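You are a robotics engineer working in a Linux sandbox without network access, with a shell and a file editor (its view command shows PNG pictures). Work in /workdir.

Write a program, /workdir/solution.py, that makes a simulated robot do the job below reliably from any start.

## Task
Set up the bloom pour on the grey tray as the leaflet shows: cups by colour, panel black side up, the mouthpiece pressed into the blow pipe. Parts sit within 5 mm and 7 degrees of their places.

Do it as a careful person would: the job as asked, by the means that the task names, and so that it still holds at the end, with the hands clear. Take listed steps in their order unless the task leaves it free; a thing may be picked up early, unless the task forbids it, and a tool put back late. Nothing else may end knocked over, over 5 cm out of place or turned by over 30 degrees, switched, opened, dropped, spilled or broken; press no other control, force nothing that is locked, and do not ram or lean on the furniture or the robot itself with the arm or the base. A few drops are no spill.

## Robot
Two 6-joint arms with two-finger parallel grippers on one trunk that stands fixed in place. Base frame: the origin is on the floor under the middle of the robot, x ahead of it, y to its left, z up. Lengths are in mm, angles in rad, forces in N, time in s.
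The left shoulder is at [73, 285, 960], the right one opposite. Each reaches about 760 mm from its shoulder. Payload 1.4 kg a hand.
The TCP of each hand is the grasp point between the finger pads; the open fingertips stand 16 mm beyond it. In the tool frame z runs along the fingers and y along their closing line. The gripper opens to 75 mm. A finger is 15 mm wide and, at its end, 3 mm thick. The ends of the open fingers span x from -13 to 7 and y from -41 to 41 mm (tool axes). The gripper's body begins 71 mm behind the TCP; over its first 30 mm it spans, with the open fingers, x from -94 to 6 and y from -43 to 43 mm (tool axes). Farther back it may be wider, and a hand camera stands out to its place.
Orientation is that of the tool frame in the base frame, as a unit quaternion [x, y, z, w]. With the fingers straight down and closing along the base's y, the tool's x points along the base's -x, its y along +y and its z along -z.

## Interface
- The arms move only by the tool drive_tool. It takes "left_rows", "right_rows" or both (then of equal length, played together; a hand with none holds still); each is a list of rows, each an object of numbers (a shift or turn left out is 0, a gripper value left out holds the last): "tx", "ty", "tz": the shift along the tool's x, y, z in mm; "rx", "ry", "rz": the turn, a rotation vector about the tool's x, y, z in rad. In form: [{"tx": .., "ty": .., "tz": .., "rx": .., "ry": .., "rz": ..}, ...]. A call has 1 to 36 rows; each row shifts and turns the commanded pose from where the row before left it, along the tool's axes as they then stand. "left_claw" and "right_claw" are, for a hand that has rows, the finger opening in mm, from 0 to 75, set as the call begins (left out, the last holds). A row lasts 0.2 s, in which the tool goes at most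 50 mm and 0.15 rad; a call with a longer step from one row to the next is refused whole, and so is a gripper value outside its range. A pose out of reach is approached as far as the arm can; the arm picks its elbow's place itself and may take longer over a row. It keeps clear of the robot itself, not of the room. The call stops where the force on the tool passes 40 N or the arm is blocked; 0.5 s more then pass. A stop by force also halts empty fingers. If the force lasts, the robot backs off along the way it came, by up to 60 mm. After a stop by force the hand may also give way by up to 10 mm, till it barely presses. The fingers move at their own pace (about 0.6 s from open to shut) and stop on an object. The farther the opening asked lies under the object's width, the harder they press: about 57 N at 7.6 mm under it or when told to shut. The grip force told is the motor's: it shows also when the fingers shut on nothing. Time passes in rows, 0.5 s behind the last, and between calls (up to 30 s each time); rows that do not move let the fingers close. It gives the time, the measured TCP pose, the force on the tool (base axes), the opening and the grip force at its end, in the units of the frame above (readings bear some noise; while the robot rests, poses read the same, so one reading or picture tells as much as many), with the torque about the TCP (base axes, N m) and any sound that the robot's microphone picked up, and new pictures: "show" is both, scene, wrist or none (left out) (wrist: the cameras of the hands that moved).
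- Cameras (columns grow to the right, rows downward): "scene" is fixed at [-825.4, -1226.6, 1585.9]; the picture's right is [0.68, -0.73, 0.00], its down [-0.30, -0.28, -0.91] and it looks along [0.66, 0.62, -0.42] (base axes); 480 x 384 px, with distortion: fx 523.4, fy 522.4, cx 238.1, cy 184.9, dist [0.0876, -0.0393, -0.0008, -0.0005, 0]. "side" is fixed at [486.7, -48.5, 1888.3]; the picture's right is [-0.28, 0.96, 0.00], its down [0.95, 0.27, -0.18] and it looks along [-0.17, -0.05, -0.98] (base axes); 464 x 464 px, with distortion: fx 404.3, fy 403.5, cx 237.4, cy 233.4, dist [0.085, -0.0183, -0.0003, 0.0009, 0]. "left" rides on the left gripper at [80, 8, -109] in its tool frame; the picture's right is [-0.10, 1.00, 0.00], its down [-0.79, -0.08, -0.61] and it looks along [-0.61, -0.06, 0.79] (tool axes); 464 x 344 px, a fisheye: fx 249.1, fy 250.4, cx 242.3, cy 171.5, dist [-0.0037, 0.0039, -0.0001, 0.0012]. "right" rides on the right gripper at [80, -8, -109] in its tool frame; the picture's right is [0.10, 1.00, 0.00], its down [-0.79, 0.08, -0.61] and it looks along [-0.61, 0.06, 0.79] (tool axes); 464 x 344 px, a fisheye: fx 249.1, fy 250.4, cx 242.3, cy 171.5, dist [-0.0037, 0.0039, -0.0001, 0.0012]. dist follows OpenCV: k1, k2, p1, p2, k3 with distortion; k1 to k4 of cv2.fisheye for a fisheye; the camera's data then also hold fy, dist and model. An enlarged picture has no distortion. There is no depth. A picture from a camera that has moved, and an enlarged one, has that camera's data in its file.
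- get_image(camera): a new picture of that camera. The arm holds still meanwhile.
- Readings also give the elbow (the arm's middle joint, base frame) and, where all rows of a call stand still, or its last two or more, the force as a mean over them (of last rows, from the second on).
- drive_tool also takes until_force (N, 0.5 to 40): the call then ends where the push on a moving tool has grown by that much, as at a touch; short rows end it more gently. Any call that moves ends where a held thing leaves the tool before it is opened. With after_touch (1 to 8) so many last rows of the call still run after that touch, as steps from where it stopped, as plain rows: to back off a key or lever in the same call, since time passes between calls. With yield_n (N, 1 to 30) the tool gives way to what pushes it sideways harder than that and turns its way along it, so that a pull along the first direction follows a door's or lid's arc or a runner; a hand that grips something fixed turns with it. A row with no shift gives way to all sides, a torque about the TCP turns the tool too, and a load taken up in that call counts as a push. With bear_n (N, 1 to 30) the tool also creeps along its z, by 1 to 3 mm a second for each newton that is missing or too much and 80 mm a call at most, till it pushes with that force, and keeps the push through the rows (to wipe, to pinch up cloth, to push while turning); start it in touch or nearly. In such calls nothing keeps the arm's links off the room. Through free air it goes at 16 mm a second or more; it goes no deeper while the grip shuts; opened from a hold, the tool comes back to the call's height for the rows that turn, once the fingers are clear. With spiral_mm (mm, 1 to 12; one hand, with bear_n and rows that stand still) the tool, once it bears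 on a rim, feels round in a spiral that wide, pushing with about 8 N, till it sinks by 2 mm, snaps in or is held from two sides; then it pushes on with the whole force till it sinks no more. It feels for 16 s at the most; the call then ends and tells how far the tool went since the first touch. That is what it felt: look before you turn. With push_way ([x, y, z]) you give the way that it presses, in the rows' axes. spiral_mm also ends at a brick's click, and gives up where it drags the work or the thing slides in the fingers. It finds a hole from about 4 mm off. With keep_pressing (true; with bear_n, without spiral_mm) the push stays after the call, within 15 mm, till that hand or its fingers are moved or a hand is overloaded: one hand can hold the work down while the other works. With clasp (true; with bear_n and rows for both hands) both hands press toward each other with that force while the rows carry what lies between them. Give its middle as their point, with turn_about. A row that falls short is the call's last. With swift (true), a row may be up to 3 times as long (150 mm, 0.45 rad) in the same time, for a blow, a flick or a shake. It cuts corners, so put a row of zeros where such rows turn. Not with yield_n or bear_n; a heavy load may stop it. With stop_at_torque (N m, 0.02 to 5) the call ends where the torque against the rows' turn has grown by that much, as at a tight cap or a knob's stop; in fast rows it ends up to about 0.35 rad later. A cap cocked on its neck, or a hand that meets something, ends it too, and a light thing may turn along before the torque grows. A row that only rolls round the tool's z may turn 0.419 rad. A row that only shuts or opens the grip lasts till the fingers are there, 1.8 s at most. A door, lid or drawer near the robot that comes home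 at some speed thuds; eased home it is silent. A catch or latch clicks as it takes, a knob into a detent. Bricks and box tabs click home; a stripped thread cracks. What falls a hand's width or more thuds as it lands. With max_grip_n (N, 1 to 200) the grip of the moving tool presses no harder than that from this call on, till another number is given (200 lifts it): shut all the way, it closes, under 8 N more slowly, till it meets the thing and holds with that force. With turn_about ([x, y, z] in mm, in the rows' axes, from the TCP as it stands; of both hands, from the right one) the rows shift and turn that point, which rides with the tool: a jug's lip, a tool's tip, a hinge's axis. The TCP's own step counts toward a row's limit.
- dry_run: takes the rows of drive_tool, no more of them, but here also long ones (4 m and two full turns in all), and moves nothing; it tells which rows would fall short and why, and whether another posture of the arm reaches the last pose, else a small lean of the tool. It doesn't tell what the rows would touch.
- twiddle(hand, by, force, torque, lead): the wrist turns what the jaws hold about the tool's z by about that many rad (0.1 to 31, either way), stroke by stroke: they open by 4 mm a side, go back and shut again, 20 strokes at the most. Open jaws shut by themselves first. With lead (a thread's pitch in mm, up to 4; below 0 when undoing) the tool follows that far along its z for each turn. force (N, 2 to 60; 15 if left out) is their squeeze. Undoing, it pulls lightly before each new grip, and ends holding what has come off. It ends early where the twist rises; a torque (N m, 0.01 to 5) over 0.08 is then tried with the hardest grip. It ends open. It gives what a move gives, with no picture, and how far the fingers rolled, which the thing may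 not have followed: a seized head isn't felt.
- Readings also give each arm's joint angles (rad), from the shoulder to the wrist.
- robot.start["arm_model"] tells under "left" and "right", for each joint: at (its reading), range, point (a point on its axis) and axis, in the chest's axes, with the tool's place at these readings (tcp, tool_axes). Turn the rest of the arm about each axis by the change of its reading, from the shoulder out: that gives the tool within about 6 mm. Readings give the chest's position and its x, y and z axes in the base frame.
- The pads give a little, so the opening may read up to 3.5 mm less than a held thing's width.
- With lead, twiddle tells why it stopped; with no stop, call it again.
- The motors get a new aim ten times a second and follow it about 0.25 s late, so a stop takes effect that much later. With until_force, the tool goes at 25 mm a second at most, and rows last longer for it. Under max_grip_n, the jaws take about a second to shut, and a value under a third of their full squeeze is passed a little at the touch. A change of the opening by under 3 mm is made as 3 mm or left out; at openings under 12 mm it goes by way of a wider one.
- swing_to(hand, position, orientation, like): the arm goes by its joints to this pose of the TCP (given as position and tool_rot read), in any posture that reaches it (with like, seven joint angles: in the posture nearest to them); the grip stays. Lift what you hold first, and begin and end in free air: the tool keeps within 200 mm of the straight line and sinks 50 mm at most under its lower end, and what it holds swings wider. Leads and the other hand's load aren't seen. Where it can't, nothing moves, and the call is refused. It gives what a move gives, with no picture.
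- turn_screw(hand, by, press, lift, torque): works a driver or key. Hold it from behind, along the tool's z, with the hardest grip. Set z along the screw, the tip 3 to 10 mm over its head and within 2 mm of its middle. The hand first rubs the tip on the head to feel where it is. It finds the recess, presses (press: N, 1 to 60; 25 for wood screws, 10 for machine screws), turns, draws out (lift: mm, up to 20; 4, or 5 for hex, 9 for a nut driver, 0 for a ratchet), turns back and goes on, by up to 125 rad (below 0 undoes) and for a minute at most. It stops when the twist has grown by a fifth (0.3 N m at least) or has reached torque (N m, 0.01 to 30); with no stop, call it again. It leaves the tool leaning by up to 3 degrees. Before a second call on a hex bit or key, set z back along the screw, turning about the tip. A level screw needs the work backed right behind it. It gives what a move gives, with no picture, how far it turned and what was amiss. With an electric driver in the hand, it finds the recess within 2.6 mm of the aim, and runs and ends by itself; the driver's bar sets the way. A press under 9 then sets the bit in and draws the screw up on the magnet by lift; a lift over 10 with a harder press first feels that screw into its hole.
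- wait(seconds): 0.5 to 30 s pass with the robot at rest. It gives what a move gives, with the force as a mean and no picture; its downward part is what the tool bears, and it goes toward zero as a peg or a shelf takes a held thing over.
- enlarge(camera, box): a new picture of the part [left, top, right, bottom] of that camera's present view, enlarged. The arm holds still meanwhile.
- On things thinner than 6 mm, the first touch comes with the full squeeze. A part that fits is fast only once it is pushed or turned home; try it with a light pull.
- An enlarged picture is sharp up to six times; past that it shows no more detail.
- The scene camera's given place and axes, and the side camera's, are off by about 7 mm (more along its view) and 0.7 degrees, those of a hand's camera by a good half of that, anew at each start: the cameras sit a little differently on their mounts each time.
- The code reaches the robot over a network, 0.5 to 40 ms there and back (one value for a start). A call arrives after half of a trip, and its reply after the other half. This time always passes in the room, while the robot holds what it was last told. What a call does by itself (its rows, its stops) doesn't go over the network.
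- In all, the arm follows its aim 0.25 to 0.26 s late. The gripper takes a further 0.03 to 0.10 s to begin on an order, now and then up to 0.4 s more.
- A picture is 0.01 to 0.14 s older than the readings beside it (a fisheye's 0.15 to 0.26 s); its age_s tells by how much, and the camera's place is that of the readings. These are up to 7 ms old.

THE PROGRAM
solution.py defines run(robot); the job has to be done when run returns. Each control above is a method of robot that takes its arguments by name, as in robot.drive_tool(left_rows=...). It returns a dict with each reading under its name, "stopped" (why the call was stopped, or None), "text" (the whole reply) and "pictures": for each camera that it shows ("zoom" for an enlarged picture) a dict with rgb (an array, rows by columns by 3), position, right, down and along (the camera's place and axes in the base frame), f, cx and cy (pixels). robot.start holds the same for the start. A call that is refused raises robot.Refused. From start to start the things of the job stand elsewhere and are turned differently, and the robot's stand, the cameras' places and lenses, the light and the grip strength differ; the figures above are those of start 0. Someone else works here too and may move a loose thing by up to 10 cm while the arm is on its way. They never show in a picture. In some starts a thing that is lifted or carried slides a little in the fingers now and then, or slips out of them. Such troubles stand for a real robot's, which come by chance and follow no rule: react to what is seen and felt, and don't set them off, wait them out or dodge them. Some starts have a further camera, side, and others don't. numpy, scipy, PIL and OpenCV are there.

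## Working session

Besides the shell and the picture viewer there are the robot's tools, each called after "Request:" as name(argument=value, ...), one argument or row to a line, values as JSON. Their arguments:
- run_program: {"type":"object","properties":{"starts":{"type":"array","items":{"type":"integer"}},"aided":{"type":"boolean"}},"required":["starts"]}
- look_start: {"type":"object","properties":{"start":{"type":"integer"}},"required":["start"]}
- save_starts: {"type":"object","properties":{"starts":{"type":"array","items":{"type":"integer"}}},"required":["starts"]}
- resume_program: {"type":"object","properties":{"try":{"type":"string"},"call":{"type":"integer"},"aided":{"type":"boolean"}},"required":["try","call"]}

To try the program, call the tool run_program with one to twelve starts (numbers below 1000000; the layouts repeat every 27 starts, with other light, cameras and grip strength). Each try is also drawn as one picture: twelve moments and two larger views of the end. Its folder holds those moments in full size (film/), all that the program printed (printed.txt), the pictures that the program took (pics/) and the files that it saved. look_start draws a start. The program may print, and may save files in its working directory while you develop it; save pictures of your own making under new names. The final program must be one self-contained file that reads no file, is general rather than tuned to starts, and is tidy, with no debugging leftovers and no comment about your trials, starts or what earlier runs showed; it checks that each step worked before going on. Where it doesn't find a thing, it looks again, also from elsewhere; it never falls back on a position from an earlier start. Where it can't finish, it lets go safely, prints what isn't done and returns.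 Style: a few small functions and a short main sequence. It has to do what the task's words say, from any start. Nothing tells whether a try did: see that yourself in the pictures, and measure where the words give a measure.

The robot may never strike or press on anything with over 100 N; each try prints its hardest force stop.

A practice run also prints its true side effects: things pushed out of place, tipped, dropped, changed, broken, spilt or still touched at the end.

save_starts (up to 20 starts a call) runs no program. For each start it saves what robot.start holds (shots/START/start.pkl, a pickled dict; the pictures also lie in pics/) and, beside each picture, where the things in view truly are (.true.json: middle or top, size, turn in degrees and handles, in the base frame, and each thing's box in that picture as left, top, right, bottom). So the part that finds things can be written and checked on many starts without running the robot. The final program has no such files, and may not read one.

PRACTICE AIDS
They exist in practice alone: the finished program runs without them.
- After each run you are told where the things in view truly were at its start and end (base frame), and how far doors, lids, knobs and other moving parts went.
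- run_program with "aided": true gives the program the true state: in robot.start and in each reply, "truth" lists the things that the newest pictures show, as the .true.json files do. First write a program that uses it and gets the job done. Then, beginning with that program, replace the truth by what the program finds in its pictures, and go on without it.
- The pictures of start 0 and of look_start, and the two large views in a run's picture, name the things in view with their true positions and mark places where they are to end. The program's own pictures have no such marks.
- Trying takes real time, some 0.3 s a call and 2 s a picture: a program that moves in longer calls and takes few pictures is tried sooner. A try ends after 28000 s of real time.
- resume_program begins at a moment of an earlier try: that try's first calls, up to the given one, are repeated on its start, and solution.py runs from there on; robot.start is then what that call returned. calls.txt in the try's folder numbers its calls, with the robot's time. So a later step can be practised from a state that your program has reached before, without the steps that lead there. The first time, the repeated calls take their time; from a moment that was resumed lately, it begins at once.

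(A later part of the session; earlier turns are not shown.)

```bash
cd /workdir && ls && wc -l src/*.py x/*.py && cat src/a_geometry.py src/b_shapes.py
```

```text
an1.py
an2.py
an3.py
an4.py
an5.py
an6.py
an7.py
an8.py
an9.py
ba.pkl
ba.py
build.py
edge0.py
exp_base.py
fg.py
fg2.py
fg3.py
kin.py
lf.py
lib.py
mont.py
ob.py
ob2.py
ob3.py
off.py
pics
poses.pkl
pr.py
rim.py
runs
sh.py
shots
solution.py
src
start0
v
vis0.py
x
  135 src/a_geometry.py
  239 src/b_shapes.py
  160 src/c_vision.py
  156 src/d_hand.py
   23 x/common.py
   39 x/e1.py
   54 x/e2.py
  806 total
"""Sets up the bloom pour on the grey tray, in the order of the leaflet.

All places are in the tray's frame: origin on the board under the tray's middle, x towards
the row of rings, z up; lengths in mm. The hands' cameras find the tray and the parts by
fitting their outlines to the pictures, and every picture also corrects the arm's model.
"""
import itertools

import cv2
import numpy as np
from scipy.optimize import linear_sum_assignment
from scipy.spatial import ConvexHull
from scipy.spatial.transform import Rotation


class Trouble(Exception):
    """A step did not work out."""


# ---------------------------------------------------------------- poses and the arm's joints

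X, Y, Z = np.eye(3)
JOINT_LOW = np.array([-2.5, -1.536, 0.035, -1.536, -1.535, -2.059])
JOINT_HIGH = np.array([2.5, 2.059, 3.054, 1.536, 1.535, 2.059])
SHOULDER, UPPER_ARM, FOREARM, WRIST, HAND = 20.0, 264.0, (-60.0, 0.0, 245.0), 74.0, (44.0, 0.0, 166.3)
UNSTRETCHED = np.zeros(2)


def shift(offset):
    offset = np.asarray(offset, float)
    pose = np.broadcast_to(np.eye(4), offset.shape[:-1] + (4, 4)).copy()
    pose[..., :3, 3] = offset
    return pose


def turn(axis, angle):
    """A turn about the x, y or z axis (0, 1, 2)."""
    pose = shift(np.zeros(np.shape(angle) + (3,)))
    i, j = (axis + 1) % 3, (axis + 2) % 3
    pose[..., i, i] = pose[..., j, j] = np.cos(angle)
    pose[..., j, i], pose[..., i, j] = np.sin(angle), -np.sin(angle)
    return pose


def moved_by(step):
    """The pose of a shift followed by a rotation vector."""
    step = np.asarray(step, float)
    pose = shift(step[..., :3])
    turns = Rotation.from_rotvec(step[..., 3:].reshape(-1, 3)).as_matrix()
    pose[..., :3, :3] = turns.reshape(step.shape[:-1] + (3, 3))
    return pose


def step_between(a, b):
    """The shift and rotation vector that lead from pose a to pose b, in a's axes."""
    pose = inverse(a) @ b
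    turns = Rotation.from_matrix(pose[..., :3, :3].reshape(-1, 3, 3)).as_rotvec()
    return np.concatenate([pose[..., :3, 3], turns.reshape(pose.shape[:-2] + (3,))], -1)


def inverse(pose):
    return np.linalg.inv(pose)


def carry(pose, points):
    return np.asarray(points, float) @ np.swapaxes(pose[..., :3, :3], -1, -2) + pose[..., None, :3, 3]


def between(a, b, shares):
    """Poses along the straight way from a to b."""
    return a @ moved_by(np.multiply.outer(shares, step_between(a, b)))


def raised(pose, height):
    return shift(height * Z) @ pose


def unit(v):
    return v / (np.linalg.norm(v, axis=-1, keepdims=True) + 1e-12)


def heading(pose):
    return np.arctan2(pose[1, 0], pose[0, 0])


def lean(pose):
    return np.arccos(np.clip(pose[2, 2], -1, 1))


def upright(pose):
    return shift(pose[:3, 3]) @ turn(2, heading(pose))


def pointing(yaw, pitch):
    """Fingers down, then pitched away from the hand's camera, then yawed."""
    return turn(2, yaw) @ turn(1, np.pi - np.asarray(pitch))


def link_frames(q, stretch=UNSTRETCHED):
    """Forearm, wrist link and tool in the arm's own frame; `stretch` lengthens the two long links."""
    upper = turn(2, q[..., 0]) @ shift(SHOULDER * X) @ turn(1, q[..., 1])
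    fore = upper @ shift((UPPER_ARM + stretch[..., :1]) * Z) @ turn(1, q[..., 2])
    wrist = fore @ shift(FOREARM + stretch[..., 1:] * Z) @ turn(1, q[..., 3])
    tool = wrist @ shift(WRIST * Z) @ turn(0, q[..., 4]) @ turn(2, q[..., 5]) @ shift(HAND)
    return fore, wrist, tool


def forward(q, stretch=UNSTRETCHED):
    return link_frames(q, stretch)[-1]


def backward(tool, stretch=UNSTRETCHED):
    """The joint angles for a tool pose in the arm's own frame; out of reach, the arm is straight."""
    centre = (tool @ shift(-np.array(HAND)))[..., :3, 3]
    swing = np.arctan2(centre[..., 1], centre[..., 0])
    flat = turn(2, -swing) @ tool
    pitch = np.arctan2(flat[..., 0, 2], flat[..., 2, 2]) % (2 * np.pi)
    side = -np.arcsin(np.clip(flat[..., 1, 2], -1, 1))
    out = np.hypot(centre[..., 0], centre[..., 1]) - SHOULDER - WRIST * np.sin(pitch)
    up = centre[..., 2] - WRIST * np.cos(pitch)
    upper, length = UPPER_ARM + stretch[0], FOREARM[2] + stretch[1]
    fore = np.hypot(FOREARM[0], length)
    bend = np.arccos(np.clip((out ** 2 + up ** 2 - upper ** 2 - fore ** 2) / (2 * upper * fore), -1, 1))
    shoulder = np.arctan2(out, up) - np.arctan2(fore * np.sin(bend), upper + fore * np.cos(bend))
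    elbow = bend + np.arctan2(-FOREARM[0], length)
    rest = turn(0, -side) @ turn(1, -pitch) @ flat
    roll = np.arctan2(rest[..., 1, 0], rest[..., 0, 0])
    return np.stack([swing, shoulder, elbow, pitch - shoulder - elbow, side, roll], -1)


def joint_room(q):
    """How far (rad) the joints are from their limits and from a straight elbow."""
    return np.minimum(np.minimum(q - JOINT_LOW, JOINT_HIGH - q).min(-1), (q[..., 2] - 0.42) / 2)


# ---------------------------------------------------------------- shapes of the tray, the parts and the hand

POINT, ALONG, OUTWARD, TONE = (slice(k, k + 3) for k in (0, 3, 6, 9))

# A tone weighs the step in red, green and blue from the outside of an edge to its inside.
LIGHT, DARK, ANY = np.full(3, 1 / 3), np.full(3, -1 / 3), np.zeros(3)
TEAL, GREY, BLACK = (-1.0, 0.2, 0.2), (-0.6, 0.0, 0.8), (-0.8, -0.2, 0.3)
PAINTS = {"yellow": (0.4, 0.4, -0.8), "pink": (0.65, -0.95, 0.0), "purple": (0.0, -0.95, 0.65),
          "white": LIGHT, "black": DARK}


def edge_rows(points, along, outward, tone):
    return np.hstack([np.broadcast_to(part, np.shape(points)) for part in (points, along, outward, tone)])


def placed(edges, pose):
    turned = [edges[:, part] @ pose[:3, :3].T for part in (ALONG, OUTWARD)]
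    return np.hstack([carry(pose, edges[:, POINT]), *turned, edges[:, TONE]])


def spokes(count):
    angles = np.arange(count) * 2 * np.pi / count
    return np.stack([np.cos(angles), np.sin(angles), 0 * angles], 1)


def box(low, high):
    return np.array(list(itertools.product(*zip(low, high))), float)


def lathe(*profile):
    """The corners of a turned body; the profile lists (radius, height)."""
    count = 24 if max(radius for radius, _ in profile) < 16 else 48
    return np.vstack([radius * spokes(count) + height * Z for radius, height in profile])


class Solid:
    """A convex body, given by its corners and the planes of its faces."""

    def __init__(self, corners, planes=None):
        self.corners = corners
        self.planes = np.unique(ConvexHull(corners).equations.round(4), axis=0) if planes is None else planes
        self.low, self.high = corners.min(0), corners.max(0)

    def at(self, pose):
        return Solid(carry(pose, self.corners), self.planes @ inverse(pose))

    def distance(self, points):
        return (points @ self.planes[:, :3].T + self.planes[:, 3]).max(-1)


class Shape:
    """Convex solids, and the edges that a camera sees of them, each with its expected tone."""

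    def __init__(self):
        self.solids, self.parts = [], []

    def outline(self, eye):
        return np.vstack([np.zeros((0, 12))] + [part(eye) for part in self.parts])

    def at(self, pose):
        return [solid.at(pose) for solid in self.solids]

    def add(self, shape, pose=np.eye(4)):
        self.solids.extend(shape.at(pose))
        self.parts.append(lambda eye: placed(shape.outline(inverse(pose)[:3] @ np.r_[eye, 1]), pose))
        return self

    def body(self, corners, tone=None):
        """A solid, and with a tone also its silhouette."""
        self.solids.append(Solid(corners))
        if tone is None:
            return self
        hull, edges, faces = ConvexHull(corners), [], []
        for (one, k), other in np.ndenumerate(hull.neighbors):
            normals = hull.equations[[one, other], :3]
            if one < other and normals[0] @ normals[1] < 0.99999:
                start, end = corners[np.delete(hull.simplices[one], k)]
                count = int(np.linalg.norm(end - start) / 3) + 1
                points = start + (np.arange(count)[:, None] + 0.5) / count * (end - start)
                edges.append(edge_rows(points, unit(end - start), unit(normals.sum(0)), tone))
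                faces += [hull.equations[[one, other]]] * count
        edges, faces = np.vstack(edges), np.array(faces)
        self.parts.append(lambda eye: edges[(faces @ np.r_[eye, 1]).prod(1) < 0])
        return self

    def line(self, start, end, outward, tone, step=2.5):
        start, end = np.array(start, float), np.array(end, float)
        count = int(np.linalg.norm(end - start) / step) + 2
        edges = edge_rows(start + np.linspace(0.08, 0.92, count)[:, None] * (end - start), unit(end - start), outward, tone)
        self.parts.append(lambda eye: edges)
        return self

    def circle(self, radius, z, tone, hole=False, keep=None):
        """`keep(eye, points, spokes)` picks the arcs that show from the eye."""
        out = spokes(int(np.clip(2.2 * radius, 24, 64)))
        points = radius * out + z * Z
        edges = edge_rows(points, np.cross(Z, out), -out if hole else out, tone)
        self.parts.append(lambda eye: edges if keep is None else edges[keep(eye, points, out)])
        return self


def near_side(eye, points, out):
    return ((eye - points) * out).sum(1) > 0


def far_side(eye, points, out):
    return ~near_side(eye, points, out)


def seen_through(radius, z):
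    def keep(eye, points, _):
        crossing = points + (eye - points) * ((z - points[:, 2:]) / (eye[2] - points[:, 2:]))
        return np.linalg.norm(crossing[:, :2], axis=1) < radius
    return keep


def ring(outer, bore, top, tone):
    shape = Shape().circle(outer, top, tone, keep=far_side).circle(outer, FLOOR, tone, keep=near_side)
    shape.circle(bore + 0.9, top, tone, True, seen_through(bore, FLOOR))
    return shape.circle(bore, FLOOR, tone, True, seen_through(bore, top))


FLOOR = 3.0
RINGS = {paint: (112.0, 64.0 * k, FLOOR) for k, paint in enumerate(PAINTS, -2)}
BOTTLE_RING, SOCKET, PANEL_PLACE = (34.0, 130.0, FLOOR), (34.0, -134.0, FLOOR), (-50.0, 0.0, FLOOR + 61)
DISCS = [(4.0, 0.0, FLOOR), (-85.2, -54.8, FLOOR), (-85.2, 54.8, FLOOR)]


def tray_shape():
    """The marks on the tray, and as a second shape its raised parts, which the hand keeps off."""
    marks, raised_parts = Shape(), Shape()
    holders = [(at, 28.2, 21.9, 18.1, PAINTS[paint]) for paint, at in RINGS.items()]
    for (x, y, _), outer, bore, top, tone in holders + [(BOTTLE_RING, 21.1, 15.0, 19.3, TEAL)]:
        marks.add(ring(outer, bore, top, tone), shift((x, y, 0)))
        raised_parts.add(Shape().body(lathe((outer, 0), (outer, top))), shift((x, y, 0)))
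    socket = Shape().body(lathe((15.1, 0), (15.1, 40.1))).circle(15.1, 40.1, LIGHT, keep=far_side)
    socket.circle(7.7, 37.8, LIGHT, True)
    for shape in (marks, raised_parts):
        shape.add(socket, shift(SOCKET))
    for at in DISCS:
        marks.add(Shape().circle(30.5, 10.2, LIGHT), shift(at))
        raised_parts.add(Shape().body(lathe((35, 0), (31, 10.2))), shift(at))
    for sign in (-1, 1):
        raised_parts.body(box((sign * 143, -165, 0), (sign * 150, 165, 11))).body(box((-150, sign * 158, 0), (150, sign * 165, 11)))
    return marks, raised_parts


def cup_shape(paint=None):
    """A lidded cup; its slot runs along y and is only drawn where the paint is known."""
    shape = Shape().body(lathe((19.2, 0), (24.3, 46)), ANY).body(lathe((25.3, 46), (25.3, 50)))
    shape.circle(25.3, 50, LIGHT)
    if paint not in (None, "white"):
        shape.circle(18.9, 50, PAINTS[paint])
    if paint is not None:
        shape.add(slot_shape(paint))
    return shape


def slot_shape(paint):
    shape, tone = Shape(), ANY if paint in ("black", "purple") else DARK
    for sign in (-1, 1):
        shape.line((3 * sign, -12, 50), (3 * sign, 12, 50), sign * X, tone, 1.2)
        shape.line((-3, 12 * sign, 50), (3, 12 * sign, 50), sign * Y, tone)
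    return shape


def bottle_shape():
    shape = Shape().body(lathe((14, 0), (14, 52), (8, 59.5)), ANY).body(lathe((8, 59.5), (8, 72), (3, 84)), LIGHT)
    return shape.circle(14, 52, TEAL, keep=far_side)


def pot_shape():
    shape = Shape().body(lathe((47.7, 0), (47.7, 1)), LIGHT).body(lathe((42.3, 1), (42.3, 6), (40, 9)))
    shape.body(lathe((40, 9), (34.2, 45)), DARK).body(lathe((34.2, 45), (32.3, 53.5)), LIGHT)
    return shape.body(lathe((29, 53.5), (27.6, 61))).circle(27.6, 61, LIGHT, keep=far_side)


def panel_shape():
    return Shape().body(np.vstack([spokes(120) * (75, 110, 1) + z * Z for z in (1, 5)]), BLACK)


def stick_shape():
    """A flat stick, wide along x."""
    end = 9 * spokes(16)[:9, [0, 2, 1]]
    rim = np.vstack([9 * Z - end, 121 * Z + end])
    return Shape().body(np.vstack([rim - Y, rim + Y]), ANY)


def pipe_shape():
    shape = Shape().body(lathe((5.5, 0), (10.2, 130)), ANY).body(lathe((11.5, 130), (11.5, 146)), ANY)
    return shape.circle(6.4, 143.5, LIGHT, True)


def mouthpiece_shape():
    return Shape().body(lathe((5.8, 0), (5.8, 86)), ANY).circle(4.2, 86, LIGHT, True)


FINGER_HEIGHTS, FINGER_THICKNESS = (-60, -50, -11, 16), (24, 23.7, 7.4, 2.6)


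def finger_back(z):
    return -7 - 0.673 * (16 - z)


def gripper_shape(gap):
    """The gripper as its own camera sees it, in the tool's frame."""
    shape = Shape().body(box((-94, -45, -101), (8, 45, -55)))
    for sign in (-1, 1):
        def point(x, depth, z):
            return x, sign * (gap / 2 + 0.3 + depth), z
        for part in (slice(0, 3), slice(2, 4)):
            levels = zip(FINGER_HEIGHTS[part], FINGER_THICKNESS[part])
            shape.body(np.array([point(x, depth, z) for z, thick in levels for x in (7, finger_back(z)) for depth in (0, thick)]))
        shape.line(point(7, 2.6, 16), point(7, 7.4, -11), sign * Y, DARK).line(point(7, 7.4, -11), point(7, 23.7, -50), sign * Y, DARK)
        shape.line(point(-7, 0, 16), point(finger_back(-40), 0, -40), -X, DARK)
        shape.line(point(7, 0, 16), point(7, 2, 16), Z, DARK, 1.0)
    return shape


def gripper_balls(gap):
    """Balls (x, y, z, radius) that fill the gripper, its camera and its motor, in the tool's frame."""
    balls = []
    for z in (14.7, 10, 5, 0, -5, -11, -18, -26, -35, -44, -52):
        radius = np.interp(z, FINGER_HEIGHTS, FINGER_THICKNESS) / 2
        count = int((7 - finger_back(z)) / max(6, 1.6 * radius)) + 1
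        balls += [(x, sign * (gap / 2 + radius), z, radius)
                  for x in np.linspace(7 - radius, finger_back(z) + radius, count) for sign in (-1, 1)]
    balls += [(x, y, z, 13) for x in (-83, -63, -44, -24, -4) for y in (-32, -11, 11, 32) for z in (-70, -88)]
    balls += [(-44, 0, z, 30) for z in (-110, -130, -150, -170)]
    balls += [(x, 0, -118, 12) for x in (0, 20, 40, 60)] + [(88, y, -118, 17) for y in (-8, 8)]
    return np.array(balls)


def arm_balls():
    """Balls that fill the forearm and the wrist link, each in its own frame."""
    forearm = [(-60, 0, z, 34) for z in range(45, 246, 40)]
    return np.array(forearm, float), np.array([(0, 0, 37, 30), (0, 0, 74, 32), (-48, 0, 74, 36), (-66, 0, 74, 36)], float)
```

```bash
cd /workdir && cat src/c_vision.py src/d_hand.py
```

```text
# ---------------------------------------------------------------- fitting outlines to pictures

FINE, WIDE = (3.0, 2.0, 1.2, 0.8, 0.5, 0.4), (8.0, 6.0, 4.0, 3.0, 2.0, 1.2, 0.8, 0.5)


class View:
    """A picture, its lens, the camera's pose, and the gripper's solids in the camera's frame."""

    def __init__(self, picture, pose, gripper=()):
        self.gripper = gripper
        self.rgb = picture["rgb"]
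        self.image = cv2.GaussianBlur(self.rgb.astype(np.float32), (0, 0), 0.7)
        self.focal = np.array([picture["f"], picture.get("fy", picture["f"])])
        self.middle = np.array([picture["cx"], picture["cy"]])
        self.fisheye = picture["dist"] if picture.get("model") == "fisheye" else None
        self.size = np.array(self.rgb.shape[1::-1])
        self.pose = pose

    def pixels(self, points):
        local = (points - self.pose[:3, 3]) @ self.pose[:3, :3]
        if self.fisheye is None:
            scale = 1 / np.maximum(local[..., 2], 1e-3)
        else:
            radius = np.hypot(local[..., 0], local[..., 1]) + 1e-9
            angle = np.arctan2(radius, local[..., 2])
            scale = angle * np.polyval([*self.fisheye[::-1], 1], angle ** 2) / radius
        return local[..., :2] * scale[..., None] * self.focal + self.middle

    def holds(self, pixels, border=3):
        return ((pixels > border) & (pixels < self.size - 1 - border)).all(-1)

    def masked(self, points):
        """Which points lie behind the camera's own gripper."""
        return hidden(carry(inverse(self.pose), points), np.zeros(3), self.gripper, 1.0)

    def colours(self, pixels):
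        grid = np.clip(pixels, -9, 2000).astype(np.float32).reshape(-1, pixels.shape[-2], 2)
        parts = [cv2.remap(self.image, grid[k:k + 30000], None, cv2.INTER_LINEAR, borderMode=cv2.BORDER_REPLICATE)
                 for k in range(0, len(grid), 30000)]
        return np.concatenate(parts).reshape(pixels.shape[:-1] + (3,))

    def trace(self, edges):
        """Pixels of edge points and the directions across the edges, pointing out of the thing."""
        points = edges[..., POINT]
        pixels = self.pixels(points)
        along = unit(self.pixels(points + 0.1 * edges[..., ALONG]) - pixels)
        across = along[..., ::-1] * (1, -1)
        outward = self.pixels(points + 0.1 * edges[..., OUTWARD]) - pixels
        return pixels, across * np.where((across * outward).sum(-1, keepdims=True) < 0, -1, 1)

    def find_edges(self, edges, spread):
        """For each edge point: the offset (px) of the likeliest edge in the picture, and whether there is one."""
        pixels, across = self.trace(edges)
        reach = int(2.5 * spread) + 2
        offsets = np.arange(-reach, reach + 0.1, 0.5)
        line = pixels[:, None] + offsets[:, None] * across[:, None]
        beside = across[:, None, ::-1] * (1, -1)
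        profile = sum(self.colours(line + k * beside) for k in (-1, 0, 1)) / 3
        step = contrast(profile[:, :-2] - profile[:, 2:], edges[:, None, TONE])
        low, mid, high = step[:, :-2], step[:, 1:-1], step[:, 2:]
        merit = np.where((mid >= low) & (mid > high) & (mid > FAINTEST_EDGE), mid, 0) ** 0.5
        merit = merit * np.exp(-0.5 * (offsets[2:-2] / spread) ** 2)
        best = (np.arange(len(edges)), merit.argmax(1))
        fine = 0.25 * (low - high)[best] / np.minimum((low - 2 * mid + high)[best], -1e-6)
        found = merit[best] > 0
        return np.where(found, offsets[2:-2][best[1]] + fine, 0), found, across


FAINTEST_EDGE = 2.0


def contrast(difference, tone):
    """A colour step in the expected sense, or its plain size where no sense is expected."""
    return np.where(tone.any(-1), (difference * tone).sum(-1), np.linalg.norm(difference, axis=-1) / 1.7)


def hidden(points, eye, solids, margin):
    """Which points have one of the solids between them and the eye."""
    blocked = np.zeros(len(points), bool)
    rays = unit(points - eye)
    for solid in solids:
        to_middle = (solid.low + solid.high) / 2 - eye
        near = to_middle @ to_middle - (rays @ to_middle) ** 2 < (np.linalg.norm(solid.high - solid.low) / 2 + 2) ** 2
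        if near.any():
            start = points[near] @ solid.planes[:, :3].T + solid.planes[:, 3] - margin
            slope = solid.planes @ np.r_[eye, 1] - margin - start
            cut = -start / np.where(np.abs(slope) < 1e-9, 1e-9, slope)
            enter, leave = np.where(slope < 0, cut, 0).max(1), np.where(slope >= 0, cut, 1).min(1)
            blocked[near] |= np.maximum(enter, 0) < leave
    return blocked


def visible_edges(view, shape, pose, others):
    """The shape's edges that this view should show, in the shape's own frame."""
    eye = (inverse(pose) @ view.pose)[:3, 3]
    edges = shape.outline(eye)
    edges = edges[view.holds(view.pixels(carry(pose, edges[:, POINT])))]
    edges = edges[~hidden(edges[:, POINT], eye, shape.solids, -0.4)]
    points = carry(pose, edges[:, POINT])
    return edges[~(hidden(points, view.pose[:3, 3], others, 0.8) | view.masked(points))]


class Fit:
    """Moves a shape from a guessed pose until its outline lies on the edges in the views.

    `doubt` is the covariance of the guess in the shape's frame; `others` are solids that may hide it.
    The result holds the pose, the share of the outline that was seen, and what the edges tell.
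    """

    def __init__(self, views, shape, guess, doubt, others=(), spreads=FINE):
        self.pose, self.step = guess, np.zeros(6)
        prior = np.linalg.inv(doubt)
        for count, spread in enumerate(spreads):
            if count % 2 == 0:
                outlines = [visible_edges(view, shape, self.pose, others) for view in views]
            rows = [self.measure(view, edges, guess, spread) for view, edges in zip(views, outlines) if len(edges)]
            if not rows:
                self.seen, self.share, self.weight, self.pull = 0, 0.0, np.zeros((6, 6)), np.zeros(6)
                return
            slopes, offsets, found, widths = (np.concatenate(part) for part in zip(*rows))
            offsets = offsets + slopes @ self.step
            for _ in range(4):
                trust = found / (1 + ((offsets - slopes @ self.step) / widths) ** 2) ** 2
                weighted = slopes.T * trust / (1 + 3 * widths ** 2)
                self.weight, self.pull = weighted @ slopes, weighted @ offsets
                self.step = np.linalg.solve(self.weight + prior, self.pull)
            self.pose = guess @ moved_by(self.step)
        self.seen = int((trust > 0.25).sum())
        self.share = self.seen / len(trust)

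    def measure(self, view, edges, guess, spread):
        points = carry(self.pose, edges[:, POINT])
        width = max(1.0, spread * view.focal[0] / np.median(np.linalg.norm(points - view.pose[:3, 3], axis=1)))
        offsets, found, across = view.find_edges(placed(edges, self.pose), width)
        nudged = guess @ moved_by(self.step + 1e-4 * np.eye(6))
        slopes = ((view.pixels(carry(nudged, edges[:, POINT])) - view.pixels(points)) * across).sum(-1).T / 1e-4
        return slopes, offsets, found, np.full(len(edges), 0.7 * width)


def doubt(shifts, turns):
    """A covariance from standard deviations in mm and degrees."""
    return np.diag(np.r_[np.broadcast_to(shifts, 3), np.radians(np.broadcast_to(turns, 3))] ** 2)


def match_scores(view, edges, offsets, blur):
    """How well placed edges match the picture when shifted by each offset; `blur` in px."""
    soft = View.__new__(View)
    soft.__dict__.update(view.__dict__, image=cv2.GaussianBlur(view.image, (0, 0), 0.6 * blur))
    shifted = np.repeat(edges[None], len(offsets), 0)
    shifted[..., POINT] += offsets[:, None]
    pixels, across = view.trace(shifted)
    step = contrast(soft.colours(pixels - blur * across) - soft.colours(pixels + blur * across), edges[:, TONE])
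    return (np.tanh(step / 25) * view.holds(pixels)).mean(1)


def grid_offsets(half_x, half_y, step):
    x, y = np.meshgrid(np.arange(-half_x, half_x + 0.1, step), np.arange(-half_y, half_y + 0.1, step))
    return np.stack([x.ravel(), y.ravel(), 0 * x.ravel()], 1)


# ---------------------------------------------------------------- one arm with its gripper and camera

TRAY_GUESS = (390.0, 70.0, 729.0)
BACKLASH = np.array([3.0, 1.0, 1.0, 1.5, 2.5, 2.7]) / 1000
FRICTION_LEAD = np.array([8.5, 22.0, 16.0, 11.0, 14.0, 13.0]) / 1000
ROW_KEYS = ("tx", "ty", "tz", "rx", "ry", "rz")

# What the arm's model may be off by: joint zeros, the shoulder's place and tilt, the camera's mount,
# the lengths of the long links, and a small part of the joint angles that changes with every move.
ZEROS, PLACE, TILT, MOUNT, STRETCH, PLAY = (slice(*span) for span in itertools.pairwise((0, 6, 9, 11, 17, 19, 25)))
MODEL_DOUBT = np.r_[0.08, 0.03, 0.03, 0.045, 0.035, 0.035, 120, 160, 20, 0.008, 0.008,
                    5, 5, 5, 0.006, 0.006, 0.006, 3, 3, np.full(6, 0.002)]


class Hand:
    """Moves the tool to true poses in the tray's frame, and learns the arm's errors from pictures."""

    def __init__(self, robot, side):
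        self.robot, self.side = robot, side
        self.sign = 1 if side == "left" else -1
        self.shoulder = np.add(robot.start["chest position"], (60, 300 * self.sign, 0))
        self.errors, self.covariance = np.zeros(len(MODEL_DOUBT)), np.diag(MODEL_DOUBT ** 2)
        self.leads = np.array([-FRICTION_LEAD, FRICTION_LEAD])
        self.reply = robot.start
        self.aim = self.angles = self.motor_angles()
        picture = robot.start["pictures"][side]
        camera = shift(picture["position"] - self.shoulder)
        camera[:3, :3] = Rotation.from_matrix(np.c_[picture["right"], picture["down"], picture["along"]]).as_matrix()
        self.lens = View(picture, camera)
        self.nominal_mount = self.mount = inverse(forward(self.angles)) @ camera
        self.held, self.hold = None, None

    def motor_angles(self):
        angles = np.delete(self.reply[f"{self.side}_joint angles"], 2) - (0, 0, 0, 0, np.pi / 2, 0)
        return angles * (-self.sign, 1, 1, 1, -self.sign, -self.sign)

    @property
    def gap(self):
        return self.reply[f"{self.side}_finger_gap"]

    def root(self, errors):
        tilt = errors[..., TILT]
        return shift(self.shoulder - TRAY_GUESS + errors[..., PLACE]) @ turn(0, tilt[..., 0]) @ turn(1, tilt[..., 1])

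    def camera_for(self, errors):
        flange = forward(self.angles + errors[..., ZEROS] + errors[..., PLAY], errors[..., STRETCH])
        return self.root(errors) @ flange @ moved_by(errors[..., MOUNT]) @ self.nominal_mount

    @property
    def camera(self):
        return self.camera_for(self.errors)

    @property
    def pose(self):
        return self.camera @ inverse(self.mount)

    def angles_for(self, poses):
        errors = self.errors
        flange = poses @ self.mount @ inverse(moved_by(errors[MOUNT]) @ self.nominal_mount)
        return backward(inverse(self.root(errors)) @ flange, errors[STRETCH]) - errors[ZEROS] - errors[PLAY]

    # -- moving

    def drive(self, path, rests=3, **options):
        """Runs through joint angles, each joint's aim leading it by what its friction takes.

        Returns why the robot stopped early, if it did.
        """
        lead, aims = self.aim - self.angles, []
        for before, angles in itertools.pairwise([self.angles, *path]):
            lead = np.clip(lead + 8 * (angles - before), *self.leads)
            aims.append(angles + lead)
        return self.play(aims + aims[-1:] * rests, **options)

    def play(self, aims, **options):
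        steps = step_between(forward(np.array([self.aim, *aims[:-1]])), forward(np.array(aims)))
        counts = np.ceil(np.linalg.norm(steps.reshape(-1, 2, 3), axis=2) / (48, 0.14)).max(1).clip(1).astype(int)
        aims = np.vstack([np.linspace(a, b, n + 1)[1:] for a, b, n in zip([self.aim, *aims], aims, counts)])
        for first in range(0, len(aims), 36):
            part = np.vstack([self.aim, aims[first:first + 36]])
            rows = [dict(zip(ROW_KEYS, step.tolist())) for step in step_between(forward(part[:-1]), forward(part[1:]))]
            self.reply = self.robot.drive_tool(**{f"{self.side}_rows": rows}, **options)
            self.follow_readings(part)
            if self.reply["stopped"]:
                self.aim = self.motor_angles()
                return self.reply["stopped"]
        return None

    def follow_readings(self, aims):
        """Takes in the new joint readings; a link trails its motor by the backlash."""
        motors, before = self.motor_angles(), self.angles
        trailing = before
        for aim in aims:
            trailing = np.clip(trailing, aim - self.leads[1], aim - self.leads[0])
        way = np.sign(aims[-1] - trailing) * (np.abs(aims - aims[-1]).max(0) > 3 * FRICTION_LEAD)
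        self.angles = np.clip(np.where(way, motors - way * BACKLASH, before), motors - BACKLASH, motors + BACKLASH)
        self.aim = aims[-1]
        kept = np.exp(-np.abs(self.angles - before).sum() / 0.4 - 0.1)
        scale = np.ones(len(self.errors))
        scale[PLAY] = kept
        self.errors, self.covariance = self.errors * scale, self.covariance * np.outer(scale, scale)
        self.covariance += np.diag((1 - scale ** 2) * MODEL_DOUBT ** 2)

    def move(self, *waypoints, pace=30.0, **options):
        """Goes along straight lines, `pace` mm a row."""
        poses = []
        for a, b in itertools.pairwise([self.pose, *waypoints]):
            step = step_between(a, b)
            count = int(max(np.linalg.norm(step[:3]), 280 * np.linalg.norm(step[3:])) / pace) + 1
            poses.extend(between(a, b, np.arange(1, count + 1) / count))
        path = self.angles_for(np.array(poses))
        if joint_room(path).min() < min(-0.02, joint_room(self.angles) - 0.02):
            raise Trouble(f"the {self.side} arm cannot reach")
        return self.drive(np.clip(path, JOINT_LOW + FRICTION_LEAD, JOINT_HIGH - FRICTION_LEAD), **options)

    def grip(self, opening, force=200):
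        return self.play([self.aim] * 2, max_grip_n=force, **{f"{self.side}_claw": float(opening)})

    # -- seeing

    def picture(self, around=None):
        """The camera's view; with points given, an enlargement of the part that shows them."""
        if around is None:
            return View(self.robot.get_image(camera=self.side)["pictures"][self.side], self.camera)
        self.lens.pose = self.camera
        pixels = self.lens.pixels(np.asarray(around))
        half = np.clip(np.ptp(pixels, axis=0).max() / 2 + 8, 39, 170)
        middle = np.clip((pixels.min(0) + pixels.max(0)) / 2, half, self.lens.size - half - 1)
        box = [int(round(edge)) for edge in (*(middle - half), *(middle + half))]
        return View(self.robot.enlarge(camera=self.side, box=box)["pictures"]["zoom"], self.camera)

    def sensitivity(self):
        """How the tray would seem to move for each error of the model."""
        nudged = self.camera_for(self.errors + 1e-5 * np.eye(len(self.errors)))
        return step_between(np.eye(4), self.camera @ inverse(nudged)).T / 1e-5

    def learn(self, weight, pull, noise):
        """A Kalman update from what a fit tells about the tray's seeming pose."""
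        slopes = self.sensitivity()
        gain = self.covariance @ slopes.T @ np.linalg.inv(np.eye(6) + weight @ (slopes @ self.covariance @ slopes.T + noise))
        self.errors = self.errors + gain @ pull
        self.covariance = self.covariance - gain @ weight @ slopes @ self.covariance
        self.covariance = (self.covariance + self.covariance.T) / 2

    def calibrate(self, view, landmarks, others, spreads=FINE):
        """Corrects the model, and the view's pose, by the landmarks in the view."""
        slopes = self.sensitivity()
        fit = Fit([view], landmarks, np.eye(4), slopes @ self.covariance @ slopes.T + FIT_NOISE, others, spreads)
        if fit.seen > 25 and fit.share > 0.35:
            self.learn(fit.weight, fit.pull, FIT_NOISE + np.outer(fit.step, fit.step) * 0.01)
            view.pose = self.camera
        return fit


FIT_NOISE = doubt(0.15, 0.04)
```

```bash
cd /workdir && cat build.py x/common.py off.py sh.py && cat x/e2.py
```

```text
import glob,sys
src=''.join(open(f).read() for f in sorted(glob.glob('src/[a-z]_*.py')))
open('lib.py','w').write(src)
open('solution.py','w').write((src+''.join(open(f).read() for f in sys.argv[1:])).rstrip()+'\n')
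import pickle, time
np.set_printoptions(precision=1, suppress=True, linewidth=200)
LOG=[]
def P(x,y,z,yaw=0,pitch=0): return shift((x,y,z))@pointing(np.radians(yaw),np.radians(pitch))
def keep(tag,hand,view):
    LOG.append(dict(tag=tag,side=hand.side,view={k:v for k,v in view.__dict__.items() if k!='image'},tool=hand.pose,angles=hand.angles,gap=hand.gap,mount=hand.mount))
def locate0(hand):
    tray=tray_shape(); view=hand.picture(); best=[]
    for yaw in np.radians([-9,-6,-3,0,3,6,9]):
        g=turn(2,yaw); e=placed(tray.outline(view.pose[:3,3])[::4],g); o=grid_offsets(130,170,5); s=match_scores(view,e,o,3)
        best.append((s.max(),shift(o[s.argmax()])@g))
    sc,g=max(best,key=lambda b:b[0])
    for k in range(2): f=Fit([view],tray,g,doubt(20,5),(),WIDE); g=f.pose
    true=inverse(g)@view.pose
    for k in range(4):
        hand.learn(np.linalg.inv(doubt(3,1)),np.linalg.inv(doubt(3,1))@step_between(np.eye(4),hand.camera@inverse(true)),doubt(8/2**k,3/2**k))
    view.pose=hand.camera
    f2=hand.calibrate(view,tray,())
    print('locate',hand.side,round(sc,2),f.seen,round(f.share,2),f2.seen,f2.step*[1,1,1,57,57,57])
def cal(hand,tag='cal',others=()):
    v=hand.picture(); f=hand.calibrate(v,tray_shape(),others,WIDE); keep(tag,hand,v)
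    print(tag,hand.side,f.seen,round(f.share,2),f.step*[1,1,1,57,57,57])
def own(hand,x,y,z,yaw=0,pitch=0): return hand.root(hand.errors)@P(x,y,z,yaw,pitch)
import pickle,time,glob
from lib import *
from mont import mont
np.set_printoptions(precision=1,suppress=True,linewidth=200)
def mkview(d):
    v=View.__new__(View); v.gripper=(); v.__dict__.update(d); v.image=cv2.GaussianBlur(v.rgb.astype(np.float32),(0,0),0.7); return v
def draw(v,pts=None,k=1,col=(0,0,255),im=None,r=1):
    if im is None: im=cv2.resize(v.rgb[...,::-1].copy(),None,fx=k,fy=k,interpolation=cv2.INTER_CUBIC)
    if pts is not None and len(pts):
        for q in (v.pixels(np.asarray(pts))+.5)*k-.5:
            if abs(q).max()<1e4: cv2.circle(im,(int(q[0]*8),int(q[1]*8)),int(8*r),col,-1,cv2.LINE_AA,3)
    return im
class FakeRobot:
    def __init__(s,n): s.start=pickle.load(open(f'shots/{n}/start.pkl','rb'))
DEG=np.array([1,1,1,57.3,57.3,57.3])

def logview(l,mount=None):
    v=mkview(l['view']); v.gripper=gripper_shape(l['gap']).at(inverse(l['mount'] if mount is None else mount)); return v
from off import *
import sys
LOG=pickle.load(open(sys.argv[1]+'/log.pkl','rb'))[0]
if len(sys.argv)<3:
    print([(i,l['tag']) for i,l in enumerate(LOG)])
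else:
    ix=[int(a) for a in sys.argv[4:]]; ims=[]
    for i in ix:
        im=LOG[i]['view']['rgb'][::-1,::-1,::-1].copy(); cv2.putText(im,f"{i} {LOG[i]['tag']}",(3,14),0,0.5,(0,255,0),1); ims.append(im)
    mont(ims,'v/a.png',int(sys.argv[2]),float(sys.argv[3]))
def run(robot):
    L,R=Hand(robot,'left'),Hand(robot,'right'); EXP=[]
    try:
        R.move(own(R,150,-30,40))
        L.move(own(L,220,-200,40,-20)); locate0(L)
        for p in [P(-40,60,160,-20,0),P(20,20,130,-60,15),P(-60,30,150,20,20),P(0,-30,170,-90,25)]:
            L.move(p); cal(L)
        def zoom(h,tag,c,r,z0,z1):
            v=h.picture(np.array(list(itertools.product((c[0]-r,c[0]+r),(c[1]-r,c[1]+r),(z0,z1))))); keep(tag,h,v)
        things=dict(yellow=((-131,-216),25,0,50),purple=((-50,-225),25,0,50),pot=((45,-297),40,0,61),stick=((141,-192),15,0,130),pipe=((35,-392),15,0,146),mouth=((110,-397),15,0,100),bottle=((-50,-385),20,0,84))
        L.move(P(-60,-100,130,-80,45),P(-60,-100,60,-80,45)); cal(L,'low')
        for k in ('yellow','purple','pot'): zoom(L,k,*things[k])
        L.move(P(-60,-100,200,-80,45),P(0,-200,170,-70,50)); cal(L,'low')
        for k in ('pipe','mouth','bottle','pot'): zoom(L,k,*things[k])
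        L.move(P(0,0,200,-110,30)); cal(L,'plat')
        L.move(P(-90,120,120,-10,0)); cal(L,'fing')
        for g in (75,40,10):
            L.grip(g); L.play([L.aim]*3); v=L.picture(carry(L.pose,[(0,-45,16),(0,45,16),(-20,0,-40)])); keep('finger',L,v)
        L.grip(75)
        L.move(P(-40,200,170,0,0)); cal(L,'left')
        L.move(P(20,230,200,50,10)); cal(L,'wall')
        L.move(own(L,220,0,60,0,25))
        R.move(own(R,220,200,40,20)); locate0(R)
        for p in [P(-40,-60,160,20,0),P(20,-20,130,60,15),P(-60,-30,150,-20,20),P(0,30,170,90,25)]:
            R.move(p); cal(R)
        R.move(P(-20,60,170,120,35)); cal(R,'plat')
        R.move(P(-90,-60,120,10,0)); cal(R,'fing')
        for g in (75,40,10):
            R.grip(g); R.play([R.aim]*3); v=R.picture(carry(R.pose,[(0,-45,16),(0,45,16),(-20,0,-40)])); keep('finger',R,v)
        R.grip(75)
        R.move(P(-20,-100,200,20,0),P(40,-300,200,0,0)); cal(R,'cups')
        for k in ('pipe','mouth','stick','pot'): zoom(R,k,*things[k])
        R.move(P(40,-340,200,-40,0)); cal(R,'post')
        for k in ('pipe','mouth'): zoom(R,k,*things[k])
        R.move(P(-50,-340,190,-25,10)); cal(R,'post')
        for k in ('pipe','mouth','bottle'): zoom(R,k,*things[k])
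        # platform probe
        for yaw in (0,60):
            R.move(P(-60,-225,200,yaw,0),P(-60,-225,100,yaw,0))
            rows=[dict(zip(ROW_KEYS,np.r_[R.pose[:3,:3].T@(-5*X),0,0,0].tolist()))]*30
            print(robot.dry_run(right_rows=rows)['text'][:700])
        R.move(P(-60,-225,200,0,0))
        rng=np.random.default_rng(1); c=P(90,-60,100,30,20)
        R.move(raised(c,50),c)
        for mode in ('direct','back','descend'):
            for k in range(14):
                goal=shift(rng.normal(0,2,3))@c; q=R.angles_for(goal); q0=R.angles
                if mode=='direct': R.drive([q],rests=2)
                elif mode=='back': R.drive([q-0.03*np.array([1,1,-1,1,1,1]),q-0.03*np.array([1,1,-1,1,1,1]),q],rests=2)
                else: R.move(raised(goal,25),rests=0); R.move(goal,pace=10,rests=2)
                EXP.append((mode,q0,q,R.angles,R.aim,R.pose[:3,3]-goal[:3,3]))
        for h in (L,R): print(h.errors*np.where(MODEL_DOUBT<1,1000,1))
    finally:
        pickle.dump((LOG,EXP),open('log.pkl','wb'))
```

View /workdir/start0/pics/000_side.png

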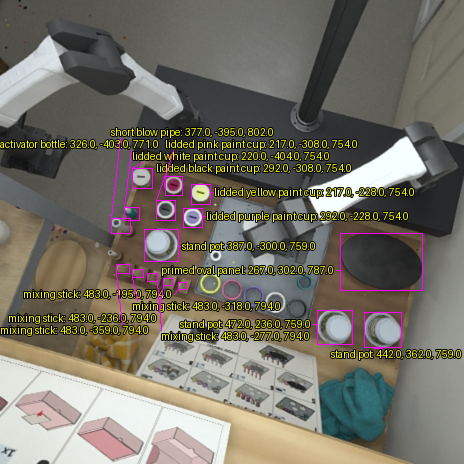

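```bash
cd /workdir && ls shots/0 shots/0/pics && python - <<'E'
import json
d=json.load(open('shots/0/pics/'+sorted(__import__('os').listdir('shots/0/pics'))[-1]))
print(json.dumps(d)[:3500])
E
python sh.py runs/011_start18
```

```text
shots/0:
pics
start.pkl

shots/0/pics:
000_left.json
000_left.png
000_left.true.json
000_right.json
000_right.png
000_right.true.json
000_scene.json
000_scene.png
000_scene.true.json
000_side.json
000_side.png
000_side.true.json
{"time_s": 0.0, "things": [{"name": "stand pot", "centre": [472.0, 236.0, 759.0], "size": [95.0, 95.0, 61.0], "yaw": -101.0, "tilt": 0, "foot_top_z": [729.0, 790.0], "box": [317, 310, 352, 344]}, {"name": "stand pot", "centre": [442.0, 362.0, 759.0], "size": [95.0, 95.0, 61.0], "yaw": 180.0, "tilt": 0, "foot_top_z": [729.0, 790.0], "box": [364, 312, 401, 347]}, {"name": "primed oval panel", "centre": [267.0, 302.0, 787.0], "size": [220.0, 150.0, 6.0], "yaw": -90.0, "tilt": 0, "foot_top_z": [784.0, 790.0], "box": [340, 233, 422, 290]}, {"name": "mixing stick", "centre": [483.0, -195.0, 794.0], "size": [18.0, 2.0, 130.0], "yaw": 0.0, "tilt": 1, "foot_top_z": [729.0, 859.0], "box": [178, 282, 186, 289]}, {"name": "lidded black paint cup", "centre": [292.0, -308.0, 754.0], "size": [50.0, 50.0, 50.0], "yaw": -90.0, "tilt": 0, "foot_top_z": [729.0, 779.0], "box": [156, 200, 175, 220]}, {"name": "lidded white paint cup", "centre": [220.0, -404.0, 754.0], "size": [50.0, 50.0, 50.0], "yaw": -76.0, "tilt": 0, "foot_top_z": [729.0, 779.0], "box": [132, 168, 152, 188]}, {"name": "stand pot", "centre": [387.0, -300.0, 759.0], "size": [95.0, 95.0, 61.0], "yaw": -80.0, "tilt": 0, "foot_top_z": [729.0, 790.0], "box": [144, 229, 178, 261]}, {"name": "lidded pink paint cup", "centre": [217.0, -308.0, 754.0], "size": [50.0, 50.0, 50.0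], "yaw": -90.0, "tilt": 0, "foot_top_z": [729.0, 779.0], "box": [165, 176, 182, 195]}, {"name": "mixing stick", "centre": [483.0, -318.0, 794.0], "size": [18.0, 2.0, 130.0], "yaw": 0.0, "tilt": 1, "foot_top_z": [729.0, 859.0], "box": [132, 269, 143, 277]}, {"name": "mixing stick", "centre": [483.0, -236.0, 794.0], "size": [18.0, 2.0, 130.0], "yaw": 0.0, "tilt": 1, "foot_top_z": [729.0, 859.0], "box": [163, 278, 172, 285]}, {"name": "lidded yellow paint cup", "centre": [217.0, -228.0, 754.0], "size": [50.0, 50.0, 50.0], "yaw": -90.0, "tilt": 0, "foot_top_z": [729.0, 779.0], "box": [191, 184, 210, 204]}, {"name": "mixing stick", "centre": [483.0, -359.0, 794.0], "size": [18.0, 2.0, 130.0], "yaw": 0.0, "tilt": 1, "foot_top_z": [729.0, 859.0], "box": [116, 264, 129, 273]}, {"name": "lidded purple paint cup", "centre": [292.0, -228.0, 754.0], "size": [50.0, 50.0, 50.0], "yaw": -90.0, "tilt": 0, "foot_top_z": [729.0, 779.0], "box": [183, 208, 202, 227]}, {"name": "activator bottle", "centre": [326.0, -403.0, 771.0], "size": [28.0, 28.0, 84.0], "yaw": -24.0, "tilt": 0, "foot_top_z": [729.0, 813.0], "box": [124, 207, 139, 220]}, {"name": "short blow pipe", "centre": [377.0, -395.0, 802.0], "size": [23.0, 23.0, 146.0], "yaw": 180.0, "tilt": 0, "foot_top_z": [729.0, 875.0], "box": [111, 218, 130, 233]}, {"name": "mixing stick", "centre": [483.0, -277.0, 794.0], "size": [18.0, 2.0, 130.0], "yaw": 0.0, "tilt": 1, "foot_top_z": [729.0, 859.0], "box": [147, 273, 157, 281]}]}
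[(0, 'cal'), (1, 'cal'), (2, 'cal'), (3, 'cal'), (4, 'low'), (5, 'yellow'), (6, 'purple'), (7, 'pot'), (8, 'low'), (9, 'pipe'), (10, 'mouth'), (11, 'bottle'), (12, 'pot'), (13, 'plat'), (14, 'fing'), (15, 'finger'), (16, 'finger'), (17, 'finger'), (18, 'left'), (19, 'wall'), (20, 'cal'), (21, 'cal'), (22, 'cal'), (23, 'cal'), (24, 'plat'), (25, 'fing'), (26, 'finger'), (27, 'finger'), (28, 'finger'), (29, 'cups'), (30, 'pipe'), (31, 'mouth'), (32, 'stick'), (33, 'pot'), (34, 'post'), (35, 'pipe'), (36, 'mouth'), (37, 'post'), (38, 'pipe'), (39, 'mouth'), (40, 'bottle')]
```

```bash
cd /workdir && python sh.py runs/011_start18 3 1.0 29 34 37 18 19 24
```

```text
(no output)
```

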